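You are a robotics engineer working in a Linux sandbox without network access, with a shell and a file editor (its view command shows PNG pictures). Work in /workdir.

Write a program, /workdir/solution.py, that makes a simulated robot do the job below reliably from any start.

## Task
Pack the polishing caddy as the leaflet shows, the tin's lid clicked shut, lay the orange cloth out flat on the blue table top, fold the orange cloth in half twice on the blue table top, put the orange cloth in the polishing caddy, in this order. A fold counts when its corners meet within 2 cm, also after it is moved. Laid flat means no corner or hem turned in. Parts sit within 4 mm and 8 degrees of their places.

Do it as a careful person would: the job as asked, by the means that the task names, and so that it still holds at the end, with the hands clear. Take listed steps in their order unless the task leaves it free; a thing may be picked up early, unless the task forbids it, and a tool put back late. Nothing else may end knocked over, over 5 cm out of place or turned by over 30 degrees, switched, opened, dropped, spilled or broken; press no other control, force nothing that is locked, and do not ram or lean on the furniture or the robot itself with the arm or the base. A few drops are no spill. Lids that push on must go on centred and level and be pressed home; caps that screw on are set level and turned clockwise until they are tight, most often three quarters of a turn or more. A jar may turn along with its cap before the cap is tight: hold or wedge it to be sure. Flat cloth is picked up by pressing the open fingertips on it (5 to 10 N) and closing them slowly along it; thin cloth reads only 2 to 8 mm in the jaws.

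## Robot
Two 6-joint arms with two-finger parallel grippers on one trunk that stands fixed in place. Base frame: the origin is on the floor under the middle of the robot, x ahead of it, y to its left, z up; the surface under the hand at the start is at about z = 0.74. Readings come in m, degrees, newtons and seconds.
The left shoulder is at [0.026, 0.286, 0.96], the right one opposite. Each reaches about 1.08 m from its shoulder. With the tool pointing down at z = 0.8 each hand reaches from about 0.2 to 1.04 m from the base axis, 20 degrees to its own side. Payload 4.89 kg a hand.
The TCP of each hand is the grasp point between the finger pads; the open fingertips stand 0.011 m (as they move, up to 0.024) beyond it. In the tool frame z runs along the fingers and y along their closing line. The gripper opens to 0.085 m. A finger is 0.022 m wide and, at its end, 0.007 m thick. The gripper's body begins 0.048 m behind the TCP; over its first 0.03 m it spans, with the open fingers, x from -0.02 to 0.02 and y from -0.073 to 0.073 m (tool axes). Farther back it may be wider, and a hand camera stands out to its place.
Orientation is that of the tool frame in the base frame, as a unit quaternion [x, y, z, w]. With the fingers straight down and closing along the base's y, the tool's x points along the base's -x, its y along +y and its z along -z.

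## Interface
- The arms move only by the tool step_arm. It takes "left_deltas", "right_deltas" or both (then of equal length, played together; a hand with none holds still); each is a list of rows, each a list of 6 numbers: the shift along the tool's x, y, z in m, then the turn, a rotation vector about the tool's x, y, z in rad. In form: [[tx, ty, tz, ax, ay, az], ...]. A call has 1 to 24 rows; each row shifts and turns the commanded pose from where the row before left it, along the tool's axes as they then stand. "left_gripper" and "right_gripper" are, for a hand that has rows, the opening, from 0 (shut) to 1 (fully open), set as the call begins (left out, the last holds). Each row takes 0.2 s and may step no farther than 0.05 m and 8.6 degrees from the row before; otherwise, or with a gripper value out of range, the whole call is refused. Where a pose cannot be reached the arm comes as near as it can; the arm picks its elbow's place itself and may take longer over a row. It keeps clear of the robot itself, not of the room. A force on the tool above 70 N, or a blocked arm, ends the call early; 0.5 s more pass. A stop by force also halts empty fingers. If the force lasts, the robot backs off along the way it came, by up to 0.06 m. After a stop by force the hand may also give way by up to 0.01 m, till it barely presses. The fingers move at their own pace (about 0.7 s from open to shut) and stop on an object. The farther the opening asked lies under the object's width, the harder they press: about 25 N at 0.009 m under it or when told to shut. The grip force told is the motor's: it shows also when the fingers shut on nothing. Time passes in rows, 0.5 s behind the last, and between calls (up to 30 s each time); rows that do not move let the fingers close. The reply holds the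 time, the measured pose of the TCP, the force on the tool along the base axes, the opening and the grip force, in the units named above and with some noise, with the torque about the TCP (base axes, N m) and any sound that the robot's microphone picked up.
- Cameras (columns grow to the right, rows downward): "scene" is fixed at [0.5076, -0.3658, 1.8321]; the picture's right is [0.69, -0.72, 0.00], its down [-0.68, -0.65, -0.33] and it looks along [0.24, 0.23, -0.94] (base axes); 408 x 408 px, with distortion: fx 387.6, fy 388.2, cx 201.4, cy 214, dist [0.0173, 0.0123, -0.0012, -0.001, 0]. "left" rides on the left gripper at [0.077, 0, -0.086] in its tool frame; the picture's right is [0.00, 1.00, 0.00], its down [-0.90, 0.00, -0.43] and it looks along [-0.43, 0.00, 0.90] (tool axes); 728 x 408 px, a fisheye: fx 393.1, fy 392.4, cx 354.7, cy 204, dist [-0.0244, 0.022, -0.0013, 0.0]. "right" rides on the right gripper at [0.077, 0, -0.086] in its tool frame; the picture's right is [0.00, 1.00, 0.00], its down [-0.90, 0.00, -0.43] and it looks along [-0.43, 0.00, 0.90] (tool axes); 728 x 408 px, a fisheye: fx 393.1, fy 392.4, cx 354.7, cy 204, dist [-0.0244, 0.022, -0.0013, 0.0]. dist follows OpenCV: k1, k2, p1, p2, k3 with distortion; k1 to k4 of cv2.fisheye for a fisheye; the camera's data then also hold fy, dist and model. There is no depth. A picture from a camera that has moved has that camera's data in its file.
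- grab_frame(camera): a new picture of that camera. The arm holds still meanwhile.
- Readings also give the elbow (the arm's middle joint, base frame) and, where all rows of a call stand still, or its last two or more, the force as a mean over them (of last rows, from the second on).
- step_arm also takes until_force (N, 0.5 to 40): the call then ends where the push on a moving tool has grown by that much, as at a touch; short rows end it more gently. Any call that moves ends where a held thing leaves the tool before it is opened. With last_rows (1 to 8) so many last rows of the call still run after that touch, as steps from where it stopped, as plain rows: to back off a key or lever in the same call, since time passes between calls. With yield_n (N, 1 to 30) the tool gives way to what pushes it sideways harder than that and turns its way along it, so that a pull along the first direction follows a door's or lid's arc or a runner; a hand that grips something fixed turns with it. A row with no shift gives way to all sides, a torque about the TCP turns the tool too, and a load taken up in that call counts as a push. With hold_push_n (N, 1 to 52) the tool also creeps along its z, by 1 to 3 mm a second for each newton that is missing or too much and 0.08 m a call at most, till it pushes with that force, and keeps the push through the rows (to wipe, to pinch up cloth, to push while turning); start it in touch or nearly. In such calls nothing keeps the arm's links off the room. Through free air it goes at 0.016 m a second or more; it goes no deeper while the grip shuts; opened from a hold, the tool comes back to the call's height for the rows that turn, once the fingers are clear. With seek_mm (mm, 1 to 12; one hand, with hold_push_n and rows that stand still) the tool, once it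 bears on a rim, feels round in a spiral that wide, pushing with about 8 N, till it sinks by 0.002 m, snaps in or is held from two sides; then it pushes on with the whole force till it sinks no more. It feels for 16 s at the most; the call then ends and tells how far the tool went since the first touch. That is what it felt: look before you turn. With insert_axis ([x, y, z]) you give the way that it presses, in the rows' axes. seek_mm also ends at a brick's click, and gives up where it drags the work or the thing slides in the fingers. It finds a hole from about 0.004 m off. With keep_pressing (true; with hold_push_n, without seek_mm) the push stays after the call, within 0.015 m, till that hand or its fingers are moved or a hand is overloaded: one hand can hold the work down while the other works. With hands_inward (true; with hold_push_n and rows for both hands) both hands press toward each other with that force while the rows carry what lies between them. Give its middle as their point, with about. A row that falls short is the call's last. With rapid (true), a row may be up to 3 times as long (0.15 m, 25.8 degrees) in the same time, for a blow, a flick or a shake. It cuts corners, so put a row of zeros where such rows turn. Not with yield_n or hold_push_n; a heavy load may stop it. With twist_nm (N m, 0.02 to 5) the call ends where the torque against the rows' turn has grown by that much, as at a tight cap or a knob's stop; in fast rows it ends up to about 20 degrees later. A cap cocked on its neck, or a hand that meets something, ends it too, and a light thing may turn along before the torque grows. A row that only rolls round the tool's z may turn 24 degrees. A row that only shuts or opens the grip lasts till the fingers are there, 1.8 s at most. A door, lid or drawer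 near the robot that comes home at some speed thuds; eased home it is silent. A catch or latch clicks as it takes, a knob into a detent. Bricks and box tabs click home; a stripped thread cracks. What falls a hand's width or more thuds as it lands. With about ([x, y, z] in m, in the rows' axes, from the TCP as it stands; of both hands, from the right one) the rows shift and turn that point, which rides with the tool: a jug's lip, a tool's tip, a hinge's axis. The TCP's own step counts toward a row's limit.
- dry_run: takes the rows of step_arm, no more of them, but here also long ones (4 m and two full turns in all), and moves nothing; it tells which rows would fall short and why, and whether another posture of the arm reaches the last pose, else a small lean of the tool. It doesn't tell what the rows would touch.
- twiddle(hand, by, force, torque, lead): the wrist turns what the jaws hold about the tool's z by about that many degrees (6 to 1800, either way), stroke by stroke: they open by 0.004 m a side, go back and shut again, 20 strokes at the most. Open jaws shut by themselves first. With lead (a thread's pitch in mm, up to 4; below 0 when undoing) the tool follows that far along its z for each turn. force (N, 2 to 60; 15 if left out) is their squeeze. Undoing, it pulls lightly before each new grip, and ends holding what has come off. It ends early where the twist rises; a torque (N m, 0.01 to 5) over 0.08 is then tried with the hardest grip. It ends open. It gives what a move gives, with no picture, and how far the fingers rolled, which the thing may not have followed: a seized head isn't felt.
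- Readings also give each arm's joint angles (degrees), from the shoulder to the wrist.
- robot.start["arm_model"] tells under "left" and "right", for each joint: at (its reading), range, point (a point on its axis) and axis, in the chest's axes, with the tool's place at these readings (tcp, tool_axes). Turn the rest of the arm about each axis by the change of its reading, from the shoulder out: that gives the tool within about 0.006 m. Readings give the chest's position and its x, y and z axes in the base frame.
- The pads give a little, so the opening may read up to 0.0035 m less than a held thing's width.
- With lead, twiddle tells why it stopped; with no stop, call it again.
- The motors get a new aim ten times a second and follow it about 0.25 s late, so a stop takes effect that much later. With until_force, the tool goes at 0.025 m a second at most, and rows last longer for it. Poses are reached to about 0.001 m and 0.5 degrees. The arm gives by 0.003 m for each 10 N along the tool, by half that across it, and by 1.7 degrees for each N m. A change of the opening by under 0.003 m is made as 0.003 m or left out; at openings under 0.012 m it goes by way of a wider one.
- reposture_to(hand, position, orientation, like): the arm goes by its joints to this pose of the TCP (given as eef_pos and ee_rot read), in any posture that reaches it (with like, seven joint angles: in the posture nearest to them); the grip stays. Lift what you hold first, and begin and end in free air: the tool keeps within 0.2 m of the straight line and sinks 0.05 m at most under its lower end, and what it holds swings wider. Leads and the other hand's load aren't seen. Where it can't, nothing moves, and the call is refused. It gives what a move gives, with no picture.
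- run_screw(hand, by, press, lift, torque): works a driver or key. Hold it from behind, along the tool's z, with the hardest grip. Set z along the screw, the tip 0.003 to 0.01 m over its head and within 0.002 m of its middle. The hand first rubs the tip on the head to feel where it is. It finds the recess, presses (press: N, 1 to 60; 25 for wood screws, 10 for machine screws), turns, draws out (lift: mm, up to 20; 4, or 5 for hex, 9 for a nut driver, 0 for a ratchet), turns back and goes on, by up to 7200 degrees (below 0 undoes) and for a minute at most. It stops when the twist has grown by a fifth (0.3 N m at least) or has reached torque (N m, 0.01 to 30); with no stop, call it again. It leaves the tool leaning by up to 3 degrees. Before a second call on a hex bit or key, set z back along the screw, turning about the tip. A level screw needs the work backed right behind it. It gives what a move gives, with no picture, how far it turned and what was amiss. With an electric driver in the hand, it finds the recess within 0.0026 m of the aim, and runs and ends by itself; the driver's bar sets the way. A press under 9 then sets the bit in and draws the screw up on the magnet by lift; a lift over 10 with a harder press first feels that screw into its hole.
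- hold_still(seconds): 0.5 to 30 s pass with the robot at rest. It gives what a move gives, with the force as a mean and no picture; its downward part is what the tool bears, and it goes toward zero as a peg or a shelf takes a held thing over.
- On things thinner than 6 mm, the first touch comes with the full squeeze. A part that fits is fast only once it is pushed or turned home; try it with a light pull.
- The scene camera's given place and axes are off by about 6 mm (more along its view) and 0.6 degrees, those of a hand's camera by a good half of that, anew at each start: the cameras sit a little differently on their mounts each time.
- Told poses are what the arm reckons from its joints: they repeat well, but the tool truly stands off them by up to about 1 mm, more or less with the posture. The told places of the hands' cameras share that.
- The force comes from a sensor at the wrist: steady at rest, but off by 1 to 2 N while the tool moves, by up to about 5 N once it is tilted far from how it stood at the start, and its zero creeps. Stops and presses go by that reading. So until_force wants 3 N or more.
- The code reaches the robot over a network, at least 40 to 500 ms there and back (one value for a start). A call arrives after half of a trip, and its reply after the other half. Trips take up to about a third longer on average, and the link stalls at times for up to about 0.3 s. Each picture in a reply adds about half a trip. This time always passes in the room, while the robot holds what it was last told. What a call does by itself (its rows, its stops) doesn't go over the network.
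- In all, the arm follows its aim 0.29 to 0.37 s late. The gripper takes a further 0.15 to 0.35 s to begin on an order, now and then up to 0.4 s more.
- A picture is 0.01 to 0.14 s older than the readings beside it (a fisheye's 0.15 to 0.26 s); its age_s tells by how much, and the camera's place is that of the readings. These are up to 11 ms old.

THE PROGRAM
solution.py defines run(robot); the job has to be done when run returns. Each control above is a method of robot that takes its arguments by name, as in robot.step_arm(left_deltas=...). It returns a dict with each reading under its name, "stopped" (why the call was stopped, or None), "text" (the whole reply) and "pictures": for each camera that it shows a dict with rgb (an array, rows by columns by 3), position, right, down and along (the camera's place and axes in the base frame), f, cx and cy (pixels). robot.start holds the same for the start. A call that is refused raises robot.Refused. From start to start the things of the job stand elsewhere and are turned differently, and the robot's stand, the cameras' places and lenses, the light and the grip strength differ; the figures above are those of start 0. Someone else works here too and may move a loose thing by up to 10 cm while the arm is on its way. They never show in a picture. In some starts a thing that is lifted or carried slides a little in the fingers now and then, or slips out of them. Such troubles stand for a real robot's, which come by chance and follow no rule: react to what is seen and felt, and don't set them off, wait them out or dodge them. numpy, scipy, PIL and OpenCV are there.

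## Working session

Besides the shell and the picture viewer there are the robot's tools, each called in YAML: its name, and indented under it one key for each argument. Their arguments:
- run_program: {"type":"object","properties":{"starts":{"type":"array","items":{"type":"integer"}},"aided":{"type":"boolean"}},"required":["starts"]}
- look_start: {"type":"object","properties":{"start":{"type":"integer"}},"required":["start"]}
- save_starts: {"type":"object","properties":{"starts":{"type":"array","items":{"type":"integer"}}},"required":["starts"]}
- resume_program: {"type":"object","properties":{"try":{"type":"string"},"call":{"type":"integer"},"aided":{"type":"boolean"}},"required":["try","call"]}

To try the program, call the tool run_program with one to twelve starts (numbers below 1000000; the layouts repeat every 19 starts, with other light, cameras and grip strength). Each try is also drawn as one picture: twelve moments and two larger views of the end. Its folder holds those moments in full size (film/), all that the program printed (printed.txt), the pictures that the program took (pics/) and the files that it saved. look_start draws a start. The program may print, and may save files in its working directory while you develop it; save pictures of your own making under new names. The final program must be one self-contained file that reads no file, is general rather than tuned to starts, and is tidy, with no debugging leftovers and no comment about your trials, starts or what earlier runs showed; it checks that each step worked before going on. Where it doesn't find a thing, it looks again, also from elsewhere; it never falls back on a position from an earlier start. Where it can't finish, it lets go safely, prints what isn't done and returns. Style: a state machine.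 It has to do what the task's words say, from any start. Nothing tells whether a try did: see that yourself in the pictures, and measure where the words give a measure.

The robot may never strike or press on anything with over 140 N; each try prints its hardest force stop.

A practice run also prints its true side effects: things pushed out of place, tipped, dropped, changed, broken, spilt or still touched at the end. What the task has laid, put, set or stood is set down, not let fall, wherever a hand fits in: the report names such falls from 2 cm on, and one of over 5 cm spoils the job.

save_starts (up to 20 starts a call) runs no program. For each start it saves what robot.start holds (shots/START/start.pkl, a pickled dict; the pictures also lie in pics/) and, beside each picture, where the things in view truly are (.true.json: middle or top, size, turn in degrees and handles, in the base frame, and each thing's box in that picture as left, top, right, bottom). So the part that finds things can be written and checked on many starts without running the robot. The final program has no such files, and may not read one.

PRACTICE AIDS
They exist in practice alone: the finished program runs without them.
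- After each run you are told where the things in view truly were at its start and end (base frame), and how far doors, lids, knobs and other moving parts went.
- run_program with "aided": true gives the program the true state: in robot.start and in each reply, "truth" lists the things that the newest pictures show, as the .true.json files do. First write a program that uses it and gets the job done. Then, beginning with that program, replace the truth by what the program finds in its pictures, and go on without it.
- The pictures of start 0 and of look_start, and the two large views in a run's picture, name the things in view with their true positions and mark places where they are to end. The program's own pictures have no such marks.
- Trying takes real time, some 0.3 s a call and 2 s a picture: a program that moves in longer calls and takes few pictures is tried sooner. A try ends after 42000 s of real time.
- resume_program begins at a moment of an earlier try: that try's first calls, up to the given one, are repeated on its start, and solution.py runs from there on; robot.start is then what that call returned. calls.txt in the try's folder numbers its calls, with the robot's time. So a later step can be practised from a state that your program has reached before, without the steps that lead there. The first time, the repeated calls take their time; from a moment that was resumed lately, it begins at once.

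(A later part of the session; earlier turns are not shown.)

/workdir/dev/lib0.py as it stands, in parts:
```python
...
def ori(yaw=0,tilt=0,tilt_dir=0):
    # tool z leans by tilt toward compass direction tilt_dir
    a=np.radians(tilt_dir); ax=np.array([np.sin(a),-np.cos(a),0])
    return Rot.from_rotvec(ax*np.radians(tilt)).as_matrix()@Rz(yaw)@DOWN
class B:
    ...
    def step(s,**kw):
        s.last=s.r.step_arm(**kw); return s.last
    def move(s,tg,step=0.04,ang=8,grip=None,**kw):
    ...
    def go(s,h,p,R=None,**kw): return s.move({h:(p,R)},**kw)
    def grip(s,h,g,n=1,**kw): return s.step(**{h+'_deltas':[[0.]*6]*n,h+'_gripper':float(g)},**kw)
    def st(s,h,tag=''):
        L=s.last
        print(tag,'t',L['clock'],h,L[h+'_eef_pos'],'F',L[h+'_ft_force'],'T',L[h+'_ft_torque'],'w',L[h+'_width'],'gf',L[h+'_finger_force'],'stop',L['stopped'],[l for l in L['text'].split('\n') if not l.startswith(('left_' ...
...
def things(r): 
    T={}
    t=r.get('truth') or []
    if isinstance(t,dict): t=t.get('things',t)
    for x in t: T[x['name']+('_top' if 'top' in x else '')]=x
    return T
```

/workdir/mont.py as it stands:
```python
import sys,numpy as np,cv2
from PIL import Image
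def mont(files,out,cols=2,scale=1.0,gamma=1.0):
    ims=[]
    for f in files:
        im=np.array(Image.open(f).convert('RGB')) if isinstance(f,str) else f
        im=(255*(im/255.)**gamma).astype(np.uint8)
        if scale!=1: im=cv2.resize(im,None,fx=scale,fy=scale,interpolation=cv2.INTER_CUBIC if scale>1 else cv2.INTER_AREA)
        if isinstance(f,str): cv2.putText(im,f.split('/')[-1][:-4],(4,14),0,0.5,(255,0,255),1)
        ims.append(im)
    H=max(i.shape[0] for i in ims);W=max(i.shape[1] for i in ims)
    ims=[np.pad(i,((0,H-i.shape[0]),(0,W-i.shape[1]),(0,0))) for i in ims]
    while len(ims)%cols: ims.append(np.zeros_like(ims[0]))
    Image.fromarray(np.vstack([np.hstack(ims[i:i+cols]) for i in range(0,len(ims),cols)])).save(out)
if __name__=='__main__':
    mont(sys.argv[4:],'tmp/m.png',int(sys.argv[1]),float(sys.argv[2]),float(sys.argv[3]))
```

View /workdir/tmp/m.png

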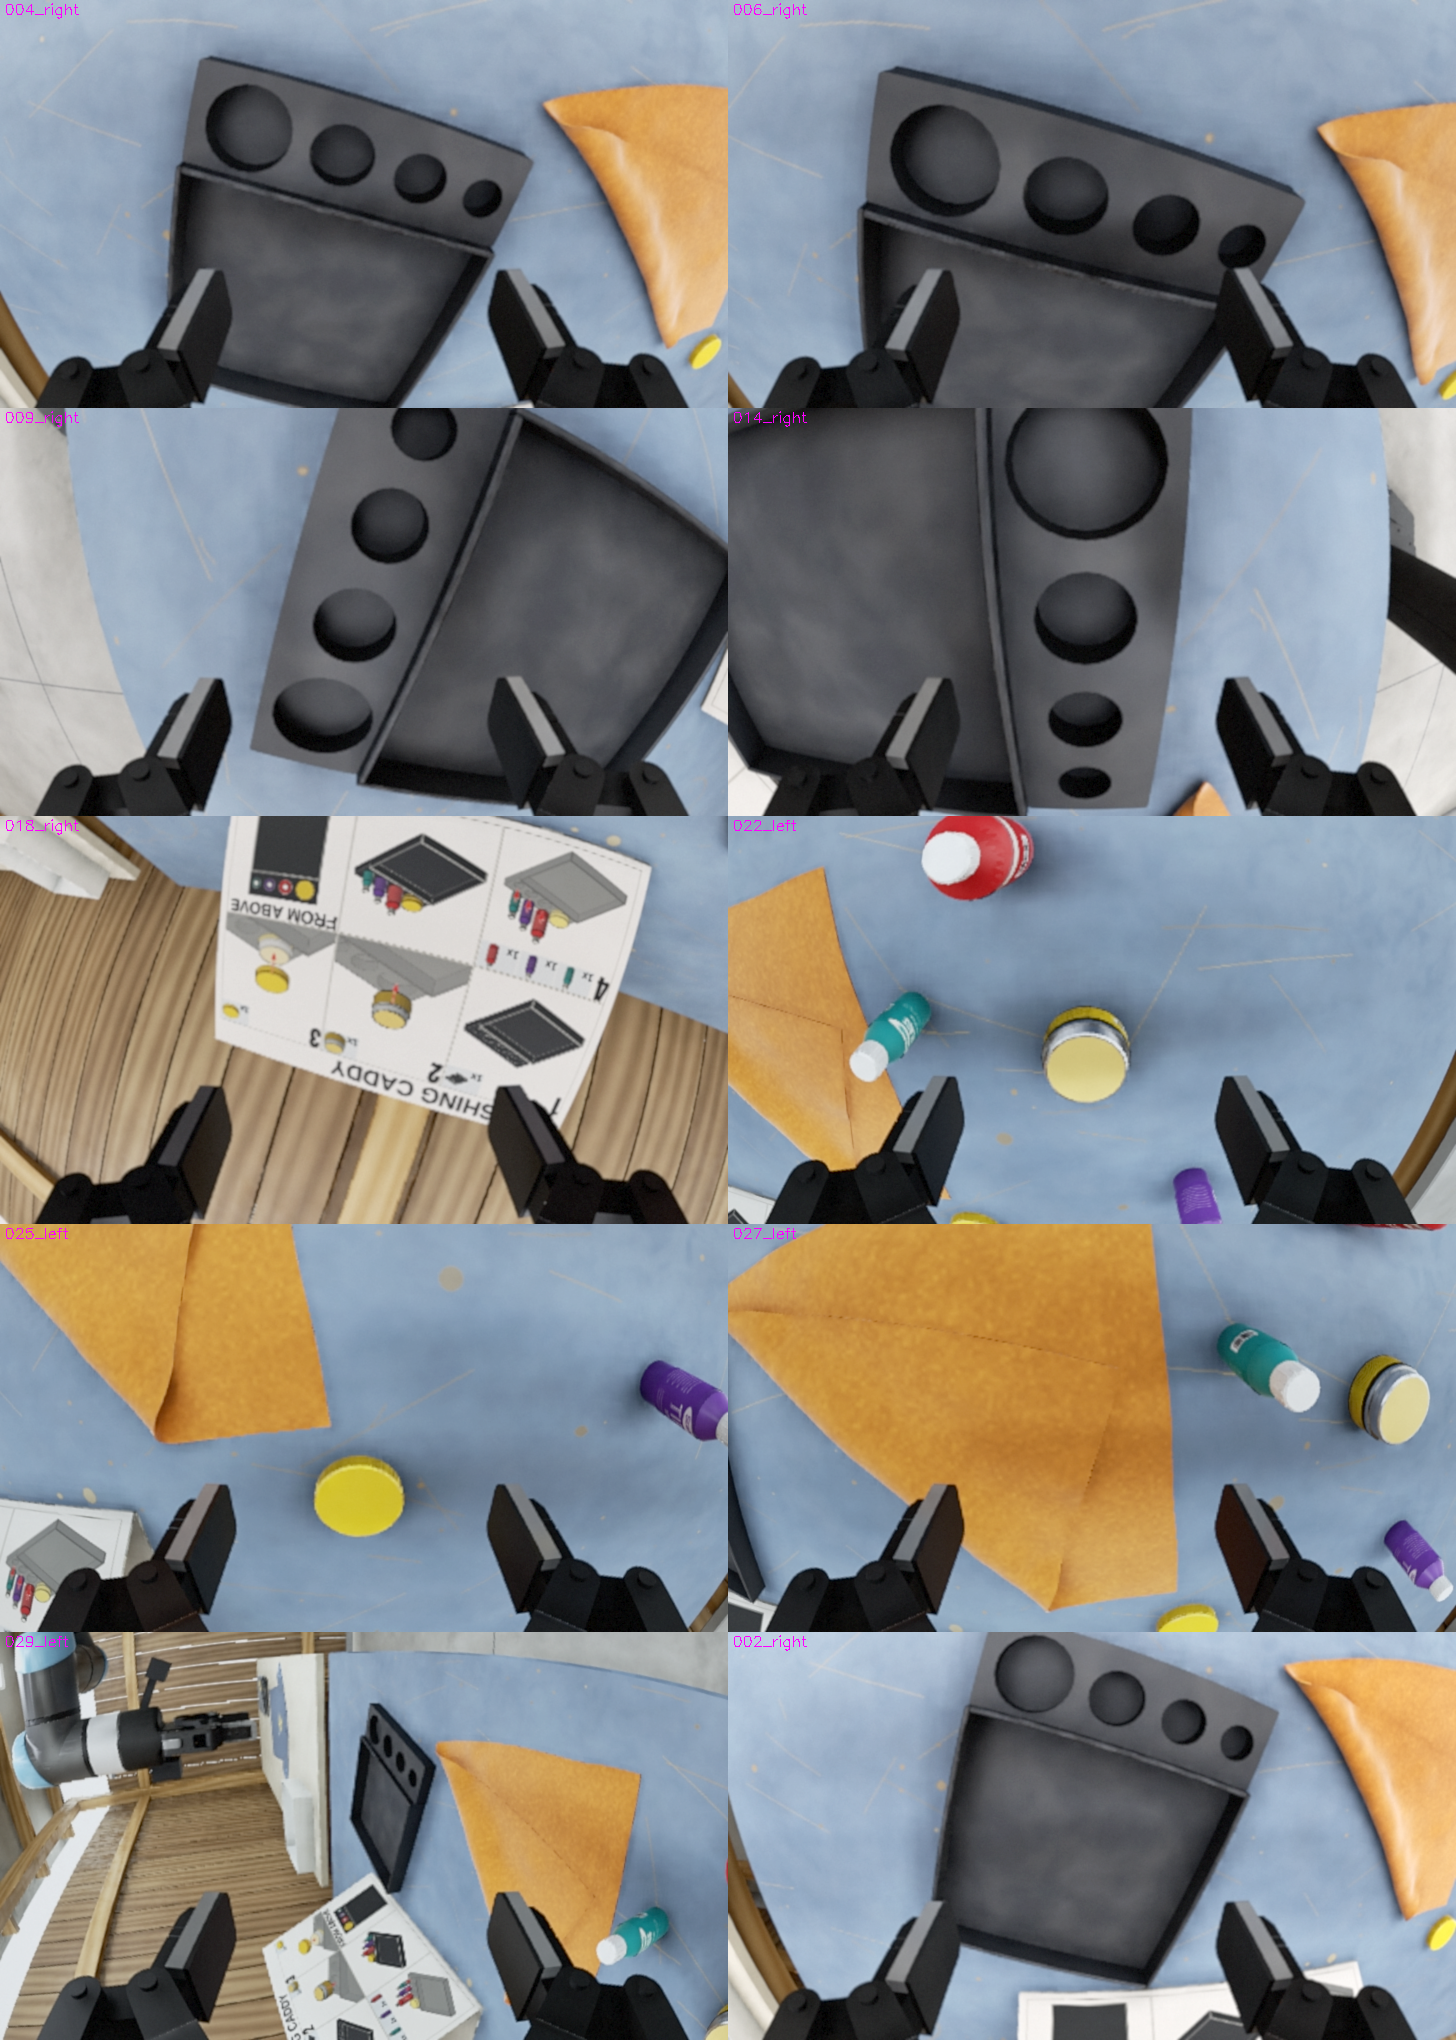

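```bash
cd /workdir; cat >> dev/lib0.py <<'E'
def unit(v): v=np.array(v,float); return v/np.linalg.norm(v)
def hdg(v): return np.degrees(np.arctan2(v[1],v[0]))
def wrap(a,m=360): return (a+m/2)%m-m/2
def tipext(w):
    s=-0.094+w/2/0.057
    return 0.024-0.057*(0.9956-np.sqrt(1-s*s))
def watch(b,h,target,az,dist=0.22,el=35):
    # camera of hand h looks at target, heading az, elevation el
    R=ori(az,(90-el)-25.5-8,az)
    al=np.array([np.cos(np.radians(az))*np.cos(np.radians(el)),np.sin(np.radians(az))*np.cos(np.radians(el)),-np.sin(np.radians(el))])
    cam=np.array(target)-al*dist
    return cam-R@[0.077,0,-0.086],R
def cl(b,tag='',cam='scene'):
    r=b.r.grab_frame(camera=cam); c=things(r).get('orange cloth')
    if c: print(tag,'own',c['own_corners'],'open',c['lies_open'],'top',c['top_z'],{k:v for k,v in c.items() if k not in('own_corners','lies_open','top_z','name','box','corners','centre')})
    return np.array(c['own_corners']) if c else None
E
cat > dev/e2.py <<'E'
def run(robot):
    t0=time.time()
    b=B(robot)
    k={0.5487:'a',0.5946:'b'}.get(robot.start['left_eef_pos'][0])
    T=things(robot.start)
    C=np.array(T['orange cloth']['own_corners'])
    tab=T['blue table top_top']['top'][:2]
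    k={(0.86,-0.12):'a',(0.76,-0.07):'b',(0.81,-0.07):'c',(0.86,-0.02):'d'}[tuple(tab)]
    A=C[0]; u=unit((C[3]-A)*[1,1,0]); v=unit((C[1]-A)*[1,1,0]); dg=unit(u+v)
    h='left'
    if k=='a': p=A+dg*0.035; cd=dg; w=0.04
    if k=='b': p=A+dg*0.035; cd=unit(u-v); w=0.04
    if k=='c': p=A+dg*0.01; cd=dg; w=0.04
    if k=='d': p=A+v*0.014+u*0.03; cd=u; w=0.04
    yaw=wrap(hdg(cd)-90,180)
    print(k,p,yaw)
    b.move({h:([p[0],p[1],0.86],ori(yaw)),'right':watch(b,'right',[p[0],p[1],0.77],95,0.33,30)},grip=w/0.085)
    b.go(h,[p[0],p[1],0.74+tipext(w)+0.012],ori(yaw)); b.st(h); b.st('right')
    b.go(h,[p[0],p[1],0.74+tipext(w)-0.006],ori(yaw),step=0.003,until_force=4); b.st(h,'touch')
    b.step(**{h+'_deltas':[[0]*6]*4},hold_push_n=8); b.st(h,'press')
    cl(b,'pressed',h)
    if k in 'ac':
        b.step(**{h+'_deltas':[[0]*6]*6,h+'_gripper':0},hold_push_n=8); b.st(h,'shut')
    else:
        for g in (0.03,0.02,0.012,0):
            b.step(**{h+'_deltas':[[0]*6]*2,h+'_gripper':g/0.085},hold_push_n=8); b.st(h,'shut')
    cl(b,'shut',h); cl(b,'shut','right')
    b.go(h,[p[0],p[1],0.82],ori(yaw),step=0.015); b.st(h,'lift')
    cl(b,'lift',h); cl(b,'lift','right')
    b.go(h,[p[0],p[1],0.767],ori(yaw),step=0.015); b.st(h,'low')
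    b.grip(h,0.4); b.st(h,'open')
    b.go(h,[p[0],p[1],0.83],ori(yaw),step=0.03)
    cl(b,'rel',h); cl(b,'rel','right')
    print(t0,time.time())
E
cat dev/lib0.py dev/e2.py > solution.py
```

```text
(no output)
```

run_program:
  starts: [10,3,18,16]
  aided: true

```text
start 10: the program ran to its end; ended at 19 s after 16 calls; force stops 0; side effects: none; picture: runs/004_start10/film.png
truly, at the start (base frame, m): polishing caddy middle [0.772, -0.531, 0.755], turned 123.0 degrees; wax tin middle [0.734, 0.109, 0.757], turned -112.0 degrees; polish bottle middle [0.917, 0.057, 0.788], turned 28.0 degrees; tire shine bottle middle [0.803, 0.313, 0.783], turned -164.0 degrees; glass cleaner bottle middle [0.849, 0.127, 0.778], turned -73.0 degrees; wax tin lid middle [0.584, 0.25, 0.746], turned -138.0 degrees; orange cloth middle [0.682, -0.069, 0.743], its own corners [[0.537, 0.032, 0.741], [0.586, -0.271, 0.747], [0.656, 0.022, 0.742], [0.841, 0.076, 0.741]], 64% lying open; blue table top top [0.86, -0.12, 0.74], turned -90.0 degrees; polishing caddy top [0.801, -0.512, 0.744], turned 123.0 degrees
truly, at the end (base frame, m): polishing caddy middle [0.772, -0.531, 0.755], turned 123.0 degrees; wax tin middle [0.734, 0.109, 0.757], turned -112.0 degrees; polish bottle middle [0.917, 0.057, 0.788], turned 28.0 degrees; tire shine bottle middle [0.803, 0.313, 0.783], turned -164.0 degrees; glass cleaner bottle middle [0.849, 0.127, 0.778], turned -73.0 degrees; wax tin lid middle [0.584, 0.25, 0.746], turned -138.0 degrees; orange cloth middle [0.675, -0.064, 0.743], its own corners [[0.529, 0.036, 0.741], [0.581, -0.265, 0.746], [0.65, 0.028, 0.742], [0.836, 0.078, 0.741]], 64% lying open; blue table top top [0.86, -0.12, 0.74],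 turned -90.0 degrees; polishing caddy top [0.801, -0.512, 0.744], turned 123.0 degrees
 allow a turn about the tool's z of: [250.0, -90.0]"]
 t 4.7 right [0.581, -0.1668, 0.8922] F [0.6, 1.4, 0.1] T [-0.18, 0.04, 0.06] w 0.04 gf 0.1 stop None ["left joints allow a turn about the tool's z of: [250.0, -90.0]"]
touch t 6.6 left [0.5656, 0.0104, 0.7643] F [-0.9, 0.2, 1.3] T [0.04, -0.09, -0.01] w 0.0405 gf 0.1 stop stopped in row 6 (left hand): the force on the tool changed by as much as was asked; the commanded pose now lies on the row's line, as far along as the tool got ["left joints allow a turn about the tool's z of: [250.0, -90.0]", "stopped in row 6 (left hand): the force on the tool changed by as much as was asked; the commanded pose now lies on the row's line, as far along as the tool got"]
press t 8.1 left [0.5658, 0.0103, 0.764] F [-1.9, 0.6, 9.2] T [0.18, 0.09, -0.02] w 0.0407 gf 1.6 stop None ["left joints allow a turn about the tool's z of: [250.0, -90.0]"]
pressed own [[0.537, 0.032, 0.74], [0.586, -0.271, 0.747], [0.656, 0.022, 0.742], [0.841, 0.076, 0.741]] open 0.63 top 0.763 {}
shut t 11.6 left [0.5658, 0.0103, 0.7658] F [-2.3, 0.4, 7.6] T [0.12, -0.04, 0.01] w 0.0 gf 25.0 stop None ["left joints allow a turn about the tool's z of: [250.0, -90.0]"]
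shut own [[0.558, 0.016, 0.741], [0.581, -0.265, 0.746], [0.65, 0.027, 0.742], [0.836, 0.078, 0.741]] open 0.62 top 0.763 {}
shut own [[0.558, 0.016, 0.741], [0.581, -0.265, 0.746], [0.65, 0.027, 0.742], [0.836, 0.078, 0.741]] open 0.62 top 0.763 {}
lift t 13.5 left [0.5646, 0.0124, 0.8163] F [-0.6, -0.6, 0.0] T [0.1, -0.1, 0.0] w 0.0 gf 24.9 stop None ["left joints allow a turn about the tool's z of: [250.0, -90.0]"]
lift own [[0.53, 0.036, 0.741], [0.581, -0.265, 0.746], [0.65, 0.028, 0.742], [0.836, 0.078, 0.741]] open 0.64 top 0.763 {}
lift own [[0.53, 0.036, 0.741], [0.581, -0.265, 0.746], [0.65, 0.028, 0.742], [0.836, 0.078, 0.741]] open 0.64 top 0.763 {}
low t 15.4 left [0.5653, 0.0106, 0.7669] F [-0.3, 0.1, 0.4] T [0.0, -0.04, 0.01] w 0.0 gf 25.2 stop None ["left joints allow a turn about the tool's z of: [250.0, -90.0]"]
open t 17.0 left [0.5652, 0.0106, 0.7669] F [-0.1, 0.5, 0.4] T [-0.06, -0.02, 0.0] w 0.034 gf 0.1 stop None ["left joints allow a turn about the tool's z of: [250.0, -90.0]"]
rel own [[0.529, 0.036, 0.741], [0.581, -0.265, 0.746], [0.65, 0.028, 0.742], [0.836, 0.078, 0.741]] open 0.64 top 0.763 {}
rel own [[0.529, 0.036, 0.741], [0.581, -0.265, 0.746], [0.65, 0.028, 0.742], [0.836, 0.078, 0.741]] open 0.64 top 0.763 {}
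1798655040.2164085 1798655140.2182415

start 3: the program ran to its end; ended at 27 s after 19 calls; force stops 0; side effects: none; picture: runs/004_start3/film.png
truly, at the start (base frame, m): polishing caddy middle [0.593, -0.405, 0.755], turned -18.0 degrees; wax tin middle [0.592, 0.236, 0.757], turned -125.0 degrees; polish bottle middle [0.66, 0.149, 0.788], turned 153.0 degrees; tire shine bottle middle [0.724, 0.156, 0.783], turned -27.0 degrees; glass cleaner bottle middle [0.583, 0.358, 0.778], turned -3.0 degrees; wax tin lid middle [0.749, 0.343, 0.746], turned 26.0 degrees; orange cloth middle [0.582, -0.019, 0.743], its own corners [[0.437, 0.082, 0.741], [0.486, -0.221, 0.747], [0.556, 0.072, 0.742], [0.741, 0.126, 0.741]], 64% lying open; blue table top top [0.76, -0.07, 0.74], turned -90.0 degrees; polishing caddy top [0.582, -0.437, 0.744], turned -18.0 degrees; caddy leaflet middle [0.902, -0.336, 0.873], turned -86.0 degrees
truly, at the end (base frame, m): polishing caddy middle [0.593, -0.405, 0.755], turned -18.0 degrees; wax tin middle [0.592, 0.236, 0.757], turned -125.0 degrees; polish bottle middle [0.66, 0.149, 0.788], turned 153.0 degrees; tire shine bottle middle [0.724, 0.156, 0.783], turned -27.0 degrees; glass cleaner bottle middle [0.583, 0.358, 0.778], turned -3.0 degrees; wax tin lid middle [0.749, 0.343, 0.746], turned 26.0 degrees; orange cloth middle [0.577, -0.016, 0.744], its own corners [[0.43, 0.088, 0.754], [0.475, -0.211, 0.745], [0.548, 0.069, 0.742], [0.725, 0.134, 0.741]], 61% lying open; blue table top top [0.76, -0.07, 0.74], turned -90.0 degrees; polishing caddy top [0.582, -0.437, 0.744], turned -18.0 degrees
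0, -180.0]", "stopped in row 6 (left hand): the force on the tool changed by as much as was asked; the commanded pose now lies on the row's line, as far along as the tool got"]
press t 8.3 left [0.4655, 0.0613, 0.7643] F [-1.3, 1.4, 8.3] T [-0.07, 0.04, -0.01] w 0.0405 gf 0.5 stop None ["left joints allow a turn about the tool's z of: [160.0, -180.0]"]
pressed own [[0.436, 0.082, 0.741], [0.486, -0.221, 0.747], [0.556, 0.072, 0.742], [0.741, 0.126, 0.741]] open 0.63 top 0.763 {}
shut t 10.4 left [0.4661, 0.0609, 0.7652] F [-0.2, -0.7, 7.6] T [-0.01, 0.01, 0.01] w 0.0292 gf 0.9 stop None ["left joints allow a turn about the tool's z of: [160.0, -180.0]"]
shut t 12.0 left [0.4659, 0.0611, 0.766] F [0.4, -0.8, 7.8] T [-0.02, 0.04, -0.01] w 0.0197 gf 1.6 stop None ["left joints allow a turn about the tool's z of: [160.0, -180.0]"]
shut t 13.6 left [0.466, 0.0613, 0.7661] F [-0.1, -0.7, 8.0] T [0.04, 0.0, 0.0] w 0.0105 gf 0.8 stop None ["left joints allow a turn about the tool's z of: [160.0, -180.0]"]
shut t 19.6 left [0.4661, 0.0612, 0.766] F [-0.4, -0.4, 9.5] T [0.01, 0.02, -0.01] w 0.0031 gf 5.4 stop None ["left joints allow a turn about the tool's z of: [160.0, -180.0]"]
shut own [[0.444, 0.091, 0.751], [0.478, -0.214, 0.746], [0.555, 0.07, 0.742], [0.735, 0.129, 0.741]] open 0.6 top 0.763 {}
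shut own [[0.444, 0.091, 0.751], [0.478, -0.214, 0.746], [0.555, 0.07, 0.742], [0.735, 0.129, 0.741]] open 0.6 top 0.763 {}
lift t 21.7 left [0.4652, 0.0611, 0.8159] F [0.1, 0.1, -0.3] T [-0.02, 0.0, 0.01] w 0.0027 gf 5.0 stop None ["left joints allow a turn about the tool's z of: [160.0, -180.0]"]
lift own [[0.441, 0.09, 0.802], [0.474, -0.209, 0.745], [0.547, 0.067, 0.753], [0.724, 0.135, 0.741]] open 0.59 top 0.802 {}
lift own [[0.441, 0.09, 0.802], [0.474, -0.209, 0.745], [0.547, 0.067, 0.753], [0.724, 0.135, 0.741]] open 0.59 top 0.802 {}
low t 23.8 left [0.4648, 0.0614, 0.7677] F [0.0, 0.4, 1.0] T [-0.05, -0.01, 0.01] w 0.0027 gf 4.9 stop None ["left joints allow a turn about the tool's z of: [160.0, -180.0]"]
open t 25.5 left [0.4648, 0.0614, 0.7677] F [-0.1, 0.0, 0.1] T [0.0, -0.01, 0.0] w 0.034 gf 0.0 stop None ["left joints allow a turn about the tool's z of: [160.0, -180.0]"]
rel own [[0.43, 0.088, 0.754], [0.475, -0.211, 0.745], [0.548, 0.069, 0.742], [0.725, 0.134, 0.741]] open 0.61 top 0.764 {}
rel own [[0.43, 0.088, 0.754], [0.475, -0.211, 0.745], [0.548, 0.069, 0.742], [0.725, 0.134, 0.741]] open 0.61 top 0.764 {}
1798655040.2268636 1798655191.4653327

start 18: the program ran to its end; ended at 17 s after 16 calls; force stops 0; side effects: none; picture: runs/004_start18/film.png
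truly, at the start (base frame, m): polishing caddy middle [0.67, -0.4, 0.755], turned -25.0 degrees; wax tin middle [0.701, 0.392, 0.757], turned -87.0 degrees; polish bottle middle [0.714, 0.211, 0.788], turned 151.0 degrees; tire shine bottle middle [0.928, 0.166, 0.783], turned 119.0 degrees; glass cleaner bottle middle [0.861, 0.141, 0.778], turned 24.0 degrees; wax tin lid middle [0.64, 0.298, 0.746], turned -39.0 degrees; orange cloth middle [0.632, -0.019, 0.743], its own corners [[0.487, 0.082, 0.741], [0.536, -0.222, 0.747], [0.606, 0.072, 0.742], [0.791, 0.125, 0.741]], 64% lying open; blue table top top [0.81, -0.07, 0.74], turned -90.0 degrees; polishing caddy top [0.656, -0.431, 0.744], turned -25.0 degrees
truly, at the end (base frame, m): polishing caddy middle [0.67, -0.4, 0.755], turned -25.0 degrees; wax tin middle [0.701, 0.392, 0.757], turned -87.0 degrees; polish bottle middle [0.714, 0.211, 0.788], turned 151.0 degrees; tire shine bottle middle [0.928, 0.166, 0.783], turned 119.0 degrees; glass cleaner bottle middle [0.861, 0.141, 0.778], turned 24.0 degrees; wax tin lid middle [0.64, 0.298, 0.746], turned -39.0 degrees; orange cloth middle [0.624, -0.013, 0.743], its own corners [[0.476, 0.091, 0.742], [0.527, -0.213, 0.746], [0.601, 0.078, 0.742], [0.783, 0.13, 0.741]], 64% lying open; blue table top top [0.81, -0.07, 0.74], turned -90.0 degrees; polishing caddy top [0.656, -0.431, 0.744], turned -25.0 degrees
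turn about the tool's z of: [250.0, -90.0]"]
 t 4.6 right [0.5105, -0.1012, 0.8924] F [-0.1, 0.6, 1.4] T [-0.15, -0.04, 0.02] w 0.04 gf 0.0 stop None ["left joints allow a turn about the tool's z of: [250.0, -90.0]"]
touch t 6.3 left [0.4958, 0.0762, 0.7641] F [-0.4, -0.5, 1.0] T [0.06, -0.03, -0.01] w 0.0404 gf 0.0 stop stopped in row 6 (left hand): the force on the tool changed by as much as was asked; the commanded pose now lies on the row's line, as far along as the tool got ["left joints allow a turn about the tool's z of: [250.0, -90.0]", "stopped in row 6 (left hand): the force on the tool changed by as much as was asked; the commanded pose now lies on the row's line, as far along as the tool got"]
press t 7.8 left [0.496, 0.0759, 0.7632] F [0.6, 0.1, 6.9] T [-0.08, -0.12, 0.0] w 0.0412 gf 1.6 stop None ["left joints allow a turn about the tool's z of: [250.0, -90.0]"]
pressed own [[0.487, 0.081, 0.741], [0.536, -0.222, 0.747], [0.606, 0.072, 0.742], [0.791, 0.125, 0.741]] open 0.64 top 0.763 {}
shut t 10.4 left [0.4966, 0.0751, 0.7654] F [0.8, -0.9, 8.0] T [0.06, -0.05, 0.0] w 0.0012 gf 20.1 stop None ["left joints allow a turn about the tool's z of: [250.0, -90.0]"]
shut own [[0.496, 0.074, 0.743], [0.527, -0.213, 0.746], [0.6, 0.078, 0.742], [0.783, 0.13, 0.741]] open 0.63 top 0.764 {}
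shut own [[0.496, 0.074, 0.743], [0.527, -0.213, 0.746], [0.6, 0.078, 0.742], [0.783, 0.13, 0.741]] open 0.63 top 0.764 {}
lift t 12.1 left [0.4941, 0.0775, 0.8164] F [-0.3, -0.7, -0.4] T [0.09, -0.03, -0.01] w 0.0012 gf 20.0 stop None ["left joints allow a turn about the tool's z of: [250.0, -90.0]"]
lift own [[0.493, 0.076, 0.794], [0.527, -0.213, 0.746], [0.6, 0.078, 0.742], [0.783, 0.13, 0.741]] open 0.63 top 0.794 {}
lift own [[0.493, 0.076, 0.794], [0.527, -0.213, 0.746], [0.6, 0.078, 0.742], [0.783, 0.13, 0.741]] open 0.63 top 0.794 {}
low t 13.9 left [0.4946, 0.076, 0.7677] F [0.5, -0.4, 0.4] T [0.09, 0.09, 0.01] w 0.0012 gf 20.0 stop None ["left joints allow a turn about the tool's z of: [250.0, -90.0]"]
open t 15.4 left [0.4948, 0.0758, 0.7668] F [0.1, -0.5, 0.3] T [0.08, 0.02, 0.0] w 0.0345 gf 0.0 stop None ["left joints allow a turn about the tool's z of: [250.0, -90.0]"]
rel own [[0.476, 0.091, 0.742], [0.527, -0.213, 0.746], [0.601, 0.078, 0.742], [0.783, 0.13, 0.741]] open 0.64 top 0.764 {}
rel own [[0.476, 0.091, 0.742], [0.527, -0.213, 0.746], [0.601, 0.078, 0.742], [0.783, 0.13, 0.741]] open 0.64 top 0.764 {}
1798655041.0989854 1798655148.7983274

start 16: the program ran to its end; ended at 31 s after 19 calls; force stops 0; side effects: none; picture: runs/004_start16/film.png
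truly, at the start (base frame, m): polishing caddy middle [0.789, -0.351, 0.755], turned 21.0 degrees; wax tin middle [0.74, 0.288, 0.757], turned -71.0 degrees; polish bottle middle [0.84, 0.263, 0.788], turned -67.0 degrees; tire shine bottle middle [0.956, 0.225, 0.783], turned 150.0 degrees; glass cleaner bottle middle [0.62, 0.373, 0.778], turned 99.0 degrees; wax tin lid middle [0.595, 0.231, 0.746], turned -145.0 degrees; orange cloth middle [0.658, 0.021, 0.743], its own corners [[0.52, 0.133, 0.741], [0.546, -0.173, 0.747], [0.639, 0.113, 0.742], [0.827, 0.153, 0.741]], 64% lying open; blue table top top [0.86, -0.02, 0.74], turned -90.0 degrees; polishing caddy top [0.801, -0.383, 0.744], turned 21.0 degrees
truly, at the end (base frame, m): polishing caddy middle [0.789, -0.351, 0.755], turned 21.0 degrees; wax tin middle [0.74, 0.288, 0.757], turned -71.0 degrees; polish bottle middle [0.84, 0.263, 0.788], turned -67.0 degrees; tire shine bottle middle [0.956, 0.225, 0.783], turned 150.0 degrees; glass cleaner bottle middle [0.62, 0.373, 0.778], turned 99.0 degrees; wax tin lid middle [0.595, 0.231, 0.746], turned -145.0 degrees; orange cloth middle [0.647, 0.026, 0.744], its own corners [[0.509, 0.133, 0.741], [0.537, -0.166, 0.745], [0.625, 0.116, 0.742], [0.809, 0.164, 0.741]], 62% lying open; blue table top top [0.86, -0.02, 0.74], turned -90.0 degrees; polishing caddy top [0.801, -0.383, 0.744], turned 21.0 degrees
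, -240.0]", "stopped in row 6 (left hand): the force on the tool changed by as much as was asked; the commanded pose now lies on the row's line, as far along as the tool got"]
press t 9.0 left [0.5521, 0.1208, 0.764] F [-1.6, 0.8, 7.7] T [0.0, 0.07, -0.01] w 0.0405 gf 0.4 stop None ["left joints allow a turn about the tool's z of: [100.0, -240.0]"]
pressed own [[0.52, 0.133, 0.74], [0.546, -0.173, 0.747], [0.639, 0.113, 0.742], [0.827, 0.153, 0.741]] open 0.64 top 0.763 {}
shut t 11.5 left [0.5522, 0.1205, 0.7652] F [1.3, -0.9, 6.8] T [0.05, 0.01, 0.0] w 0.028 gf 0.1 stop None ["left joints allow a turn about the tool's z of: [100.0, -240.0]"]
shut t 13.3 left [0.5518, 0.1209, 0.7657] F [0.3, -0.8, 6.8] T [0.0, -0.05, 0.0] w 0.0183 gf 0.4 stop None ["left joints allow a turn about the tool's z of: [100.0, -240.0]"]
shut t 15.0 left [0.5522, 0.1209, 0.7659] F [-0.5, -1.7, 7.1] T [-0.01, 0.04, 0.0] w 0.0092 gf 1.2 stop None ["left joints allow a turn about the tool's z of: [100.0, -240.0]"]
shut t 21.2 left [0.5522, 0.1206, 0.7657] F [-2.2, 0.6, 9.8] T [0.01, 0.06, 0.01] w 0.0028 gf 14.5 stop None ["left joints allow a turn about the tool's z of: [100.0, -240.0]"]
shut own [[0.538, 0.134, 0.74], [0.546, -0.174, 0.746], [0.633, 0.112, 0.742], [0.819, 0.158, 0.741]] open 0.62 top 0.763 {}
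shut own [[0.538, 0.134, 0.74], [0.546, -0.174, 0.746], [0.633, 0.112, 0.742], [0.819, 0.158, 0.741]] open 0.62 top 0.763 {}
lift t 24.1 left [0.5509, 0.121, 0.8165] F [-0.1, -0.3, -0.3] T [0.04, -0.03, 0.0] w 0.0024 gf 14.3 stop None ["left joints allow a turn about the tool's z of: [100.0, -240.0]"]
lift own [[0.541, 0.136, 0.781], [0.536, -0.165, 0.744], [0.626, 0.114, 0.759], [0.809, 0.164, 0.741]] open 0.59 top 0.805 {}
lift own [[0.541, 0.136, 0.781], [0.536, -0.165, 0.744], [0.626, 0.114, 0.759], [0.809, 0.164, 0.741]] open 0.59 top 0.805 {}
low t 26.9 left [0.5504, 0.1213, 0.7669] F [0.0, -0.2, 0.5] T [0.0, 0.01, 0.01] w 0.0028 gf 13.8 stop None ["left joints allow a turn about the tool's z of: [100.0, -240.0]"]
open t 28.6 left [0.5504, 0.1213, 0.7667] F [-0.1, 0.0, 0.1] T [-0.01, -0.01, 0.01] w 0.0336 gf 0.0 stop None ["left joints allow a turn about the tool's z of: [100.0, -240.0]"]
rel own [[0.509, 0.133, 0.741], [0.537, -0.166, 0.745], [0.625, 0.116, 0.742], [0.809, 0.164, 0.741]] open 0.62 top 0.763 {}
rel own [[0.509, 0.133, 0.741], [0.537, -0.166, 0.745], [0.625, 0.116, 0.742], [0.809, 0.164, 0.741]] open 0.62 top 0.763 {}
1798655041.35667 1798655233.4203796
```

```bash
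cd /workdir; for d in $(ls -d runs/* | tail -4); do echo $d; cut -c1-220 $d/printed.txt | sed 's/\[".*joints allow.*//'; done
```

```text
runs/004_start10
a [0.56521142 0.01128489 0.741     ] 53.71087274218149
 t 4.7 left [0.5657, 0.0115, 0.7745] F [-0.9, -0.6, 0.2] T [0.1, -0.14, 0.0] w 0.04 gf 0.0 stop None 
 t 4.7 right [0.581, -0.1668, 0.8922] F [0.6, 1.4, 0.1] T [-0.18, 0.04, 0.06] w 0.04 gf 0.1 stop None 
touch t 6.6 left [0.5656, 0.0104, 0.7643] F [-0.9, 0.2, 1.3] T [0.04, -0.09, -0.01] w 0.0405 gf 0.1 stop stopped in row 6 (left hand): the force on the tool changed by as much as was asked; the commanded pose now lies on
press t 8.1 left [0.5658, 0.0103, 0.764] F [-1.9, 0.6, 9.2] T [0.18, 0.09, -0.02] w 0.0407 gf 1.6 stop None 
pressed own [[0.537, 0.032, 0.74], [0.586, -0.271, 0.747], [0.656, 0.022, 0.742], [0.841, 0.076, 0.741]] open 0.63 top 0.763 {}
shut t 11.6 left [0.5658, 0.0103, 0.7658] F [-2.3, 0.4, 7.6] T [0.12, -0.04, 0.01] w 0.0 gf 25.0 stop None 
shut own [[0.558, 0.016, 0.741], [0.581, -0.265, 0.746], [0.65, 0.027, 0.742], [0.836, 0.078, 0.741]] open 0.62 top 0.763 {}
shut own [[0.558, 0.016, 0.741], [0.581, -0.265, 0.746], [0.65, 0.027, 0.742], [0.836, 0.078, 0.741]] open 0.62 top 0.763 {}
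lift t 13.5 left [0.5646, 0.0124, 0.8163] F [-0.6, -0.6, 0.0] T [0.1, -0.1, 0.0] w 0.0 gf 24.9 stop None 
lift own [[0.53, 0.036, 0.741], [0.581, -0.265, 0.746], [0.65, 0.028, 0.742], [0.836, 0.078, 0.741]] open 0.64 top 0.763 {}
lift own [[0.53, 0.036, 0.741], [0.581, -0.265, 0.746], [0.65, 0.028, 0.742], [0.836, 0.078, 0.741]] open 0.64 top 0.763 {}
low t 15.4 left [0.5653, 0.0106, 0.7669] F [-0.3, 0.1, 0.4] T [0.0, -0.04, 0.01] w 0.0 gf 25.2 stop None 
open t 17.0 left [0.5652, 0.0106, 0.7669] F [-0.1, 0.5, 0.4] T [-0.06, -0.02, 0.0] w 0.034 gf 0.1 stop None 
rel own [[0.529, 0.036, 0.741], [0.581, -0.265, 0.746], [0.65, 0.028, 0.742], [0.836, 0.078, 0.741]] open 0.64 top 0.763 {}
rel own [[0.529, 0.036, 0.741], [0.581, -0.265, 0.746], [0.65, 0.028, 0.742], [0.836, 0.078, 0.741]] open 0.64 top 0.763 {}
1798655040.2164085 1798655140.2182415
runs/004_start16
d [0.55112181 0.12100053 0.741     ] -86.27264303605449
 t 5.1 left [0.5518, 0.1208, 0.7737] F [-0.2, 0.1, 0.2] T [-0.02, -0.02, 0.01] w 0.04 gf 0.1 stop None 
 t 5.1 right [0.5667, -0.0568, 0.8926] F [-1.3, -0.6, -0.2] T [0.07, -0.17, -0.12] w 0.0405 gf 0.1 stop None 
touch t 7.2 left [0.5519, 0.1208, 0.7643] F [-0.2, 0.0, 1.2] T [0.02, 0.0, 0.0] w 0.0405 gf 0.2 stop stopped in row 6 (left hand): the force on the tool changed by as much as was asked; the commanded pose now lies on the
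press t 9.0 left [0.5521, 0.1208, 0.764] F [-1.6, 0.8, 7.7] T [0.0, 0.07, -0.01] w 0.0405 gf 0.4 stop None 
pressed own [[0.52, 0.133, 0.74], [0.546, -0.173, 0.747], [0.639, 0.113, 0.742], [0.827, 0.153, 0.741]] open 0.64 top 0.763 {}
shut t 11.5 left [0.5522, 0.1205, 0.7652] F [1.3, -0.9, 6.8] T [0.05, 0.01, 0.0] w 0.028 gf 0.1 stop None 
shut t 13.3 left [0.5518, 0.1209, 0.7657] F [0.3, -0.8, 6.8] T [0.0, -0.05, 0.0] w 0.0183 gf 0.4 stop None 
shut t 15.0 left [0.5522, 0.1209, 0.7659] F [-0.5, -1.7, 7.1] T [-0.01, 0.04, 0.0] w 0.0092 gf 1.2 stop None 
shut t 21.2 left [0.5522, 0.1206, 0.7657] F [-2.2, 0.6, 9.8] T [0.01, 0.06, 0.01] w 0.0028 gf 14.5 stop None 
shut own [[0.538, 0.134, 0.74], [0.546, -0.174, 0.746], [0.633, 0.112, 0.742], [0.819, 0.158, 0.741]] open 0.62 top 0.763 {}
shut own [[0.538, 0.134, 0.74], [0.546, -0.174, 0.746], [0.633, 0.112, 0.742], [0.819, 0.158, 0.741]] open 0.62 top 0.763 {}
lift t 24.1 left [0.5509, 0.121, 0.8165] F [-0.1, -0.3, -0.3] T [0.04, -0.03, 0.0] w 0.0024 gf 14.3 stop None 
lift own [[0.541, 0.136, 0.781], [0.536, -0.165, 0.744], [0.626, 0.114, 0.759], [0.809, 0.164, 0.741]] open 0.59 top 0.805 {}
lift own [[0.541, 0.136, 0.781], [0.536, -0.165, 0.744], [0.626, 0.114, 0.759], [0.809, 0.164, 0.741]] open 0.59 top 0.805 {}
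low t 26.9 left [0.5504, 0.1213, 0.7669] F [0.0, -0.2, 0.5] T [0.0, 0.01, 0.01] w 0.0028 gf 13.8 stop None 
open t 28.6 left [0.5504, 0.1213, 0.7667] F [-0.1, 0.0, 0.1] T [-0.01, -0.01, 0.01] w 0.0336 gf 0.0 stop None 
rel own [[0.509, 0.133, 0.741], [0.537, -0.166, 0.745], [0.625, 0.116, 0.742], [0.809, 0.164, 0.741]] open 0.62 top 0.763 {}
rel own [[0.509, 0.133, 0.741], [0.537, -0.166, 0.745], [0.625, 0.116, 0.742], [0.809, 0.164, 0.741]] open 0.62 top 0.763 {}
1798655041.35667 1798655233.4203796
runs/004_start18
c [0.49504932 0.07606633 0.741     ] 53.603674730892976
 t 4.6 left [0.4948, 0.0764, 0.7739] F [-0.1, 0.0, 0.3] T [0.01, 0.0, 0.0] w 0.0404 gf 0.2 stop None 
 t 4.6 right [0.5105, -0.1012, 0.8924] F [-0.1, 0.6, 1.4] T [-0.15, -0.04, 0.02] w 0.04 gf 0.0 stop None 
touch t 6.3 left [0.4958, 0.0762, 0.7641] F [-0.4, -0.5, 1.0] T [0.06, -0.03, -0.01] w 0.0404 gf 0.0 stop stopped in row 6 (left hand): the force on the tool changed by as much as was asked; the commanded pose now lies o
press t 7.8 left [0.496, 0.0759, 0.7632] F [0.6, 0.1, 6.9] T [-0.08, -0.12, 0.0] w 0.0412 gf 1.6 stop None 
pressed own [[0.487, 0.081, 0.741], [0.536, -0.222, 0.747], [0.606, 0.072, 0.742], [0.791, 0.125, 0.741]] open 0.64 top 0.763 {}
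shut t 10.4 left [0.4966, 0.0751, 0.7654] F [0.8, -0.9, 8.0] T [0.06, -0.05, 0.0] w 0.0012 gf 20.1 stop None 
shut own [[0.496, 0.074, 0.743], [0.527, -0.213, 0.746], [0.6, 0.078, 0.742], [0.783, 0.13, 0.741]] open 0.63 top 0.764 {}
shut own [[0.496, 0.074, 0.743], [0.527, -0.213, 0.746], [0.6, 0.078, 0.742], [0.783, 0.13, 0.741]] open 0.63 top 0.764 {}
lift t 12.1 left [0.4941, 0.0775, 0.8164] F [-0.3, -0.7, -0.4] T [0.09, -0.03, -0.01] w 0.0012 gf 20.0 stop None 
lift own [[0.493, 0.076, 0.794], [0.527, -0.213, 0.746], [0.6, 0.078, 0.742], [0.783, 0.13, 0.741]] open 0.63 top 0.794 {}
lift own [[0.493, 0.076, 0.794], [0.527, -0.213, 0.746], [0.6, 0.078, 0.742], [0.783, 0.13, 0.741]] open 0.63 top 0.794 {}
low t 13.9 left [0.4946, 0.076, 0.7677] F [0.5, -0.4, 0.4] T [0.09, 0.09, 0.01] w 0.0012 gf 20.0 stop None 
open t 15.4 left [0.4948, 0.0758, 0.7668] F [0.1, -0.5, 0.3] T [0.08, 0.02, 0.0] w 0.0345 gf 0.0 stop None 
rel own [[0.476, 0.091, 0.742], [0.527, -0.213, 0.746], [0.601, 0.078, 0.742], [0.783, 0.13, 0.741]] open 0.64 top 0.764 {}
rel own [[0.476, 0.091, 0.742], [0.527, -0.213, 0.746], [0.601, 0.078, 0.742], [0.783, 0.13, 0.741]] open 0.64 top 0.764 {}
1798655041.0989854 1798655148.7983274
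runs/004_start3
b [0.46521142 0.06128489 0.741     ] -36.289127257818485
 t 4.8 left [0.4653, 0.0615, 0.775] F [-0.1, -0.5, 0.3] T [0.05, -0.01, 0.02] w 0.0401 gf 0.0 stop None 
 t 4.8 right [0.4806, -0.1173, 0.8927] F [-0.1, -0.5, 0.3] T [0.01, -0.02, 0.02] w 0.0405 gf 0.0 stop None 
touch t 6.7 left [0.4653, 0.0614, 0.7646] F [-0.2, -0.1, 1.4] T [0.03, -0.03, 0.01] w 0.0401 gf 0.2 stop stopped in row 6 (left hand): the force on the tool changed by as much as was asked; the commanded pose now lies on
press t 8.3 left [0.4655, 0.0613, 0.7643] F [-1.3, 1.4, 8.3] T [-0.07, 0.04, -0.01] w 0.0405 gf 0.5 stop None 
pressed own [[0.436, 0.082, 0.741], [0.486, -0.221, 0.747], [0.556, 0.072, 0.742], [0.741, 0.126, 0.741]] open 0.63 top 0.763 {}
shut t 10.4 left [0.4661, 0.0609, 0.7652] F [-0.2, -0.7, 7.6] T [-0.01, 0.01, 0.01] w 0.0292 gf 0.9 stop None 
shut t 12.0 left [0.4659, 0.0611, 0.766] F [0.4, -0.8, 7.8] T [-0.02, 0.04, -0.01] w 0.0197 gf 1.6 stop None 
shut t 13.6 left [0.466, 0.0613, 0.7661] F [-0.1, -0.7, 8.0] T [0.04, 0.0, 0.0] w 0.0105 gf 0.8 stop None 
shut t 19.6 left [0.4661, 0.0612, 0.766] F [-0.4, -0.4, 9.5] T [0.01, 0.02, -0.01] w 0.0031 gf 5.4 stop None 
shut own [[0.444, 0.091, 0.751], [0.478, -0.214, 0.746], [0.555, 0.07, 0.742], [0.735, 0.129, 0.741]] open 0.6 top 0.763 {}
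shut own [[0.444, 0.091, 0.751], [0.478, -0.214, 0.746], [0.555, 0.07, 0.742], [0.735, 0.129, 0.741]] open 0.6 top 0.763 {}
lift t 21.7 left [0.4652, 0.0611, 0.8159] F [0.1, 0.1, -0.3] T [-0.02, 0.0, 0.01] w 0.0027 gf 5.0 stop None 
lift own [[0.441, 0.09, 0.802], [0.474, -0.209, 0.745], [0.547, 0.067, 0.753], [0.724, 0.135, 0.741]] open 0.59 top 0.802 {}
lift own [[0.441, 0.09, 0.802], [0.474, -0.209, 0.745], [0.547, 0.067, 0.753], [0.724, 0.135, 0.741]] open 0.59 top 0.802 {}
low t 23.8 left [0.4648, 0.0614, 0.7677] F [0.0, 0.4, 1.0] T [-0.05, -0.01, 0.01] w 0.0027 gf 4.9 stop None 
open t 25.5 left [0.4648, 0.0614, 0.7677] F [-0.1, 0.0, 0.1] T [0.0, -0.01, 0.0] w 0.034 gf 0.0 stop None 
rel own [[0.43, 0.088, 0.754], [0.475, -0.211, 0.745], [0.548, 0.069, 0.742], [0.725, 0.134, 0.741]] open 0.61 top 0.764 {}
rel own [[0.43, 0.088, 0.754], [0.475, -0.211, 0.745], [0.548, 0.069, 0.742], [0.725, 0.134, 0.741]] open 0.61 top 0.764 {}
1798655040.2268636 1798655191.4653327
```

```bash
cd /workdir; python3 - <<'E'
from mont import *
import glob
ims=[]
for s in (10,3,18,16):
    L=sorted(glob.glob(f'runs/004_start{s}/pics/*_left.png'))[1:]; R=sorted(glob.glob(f'runs/004_start{s}/pics/*_right.png'))[1:]
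    for f in (L[1],L[2],L[3]): ims.append(np.array(Image.open(f).convert('RGB'))[110:408,205:505])
    for f in R: ims.append(np.array(Image.open(f).convert('RGB'))[0:298,205:505])
mont(ims,'tmp/m.png',6)
E
```

```text
(no output)
```

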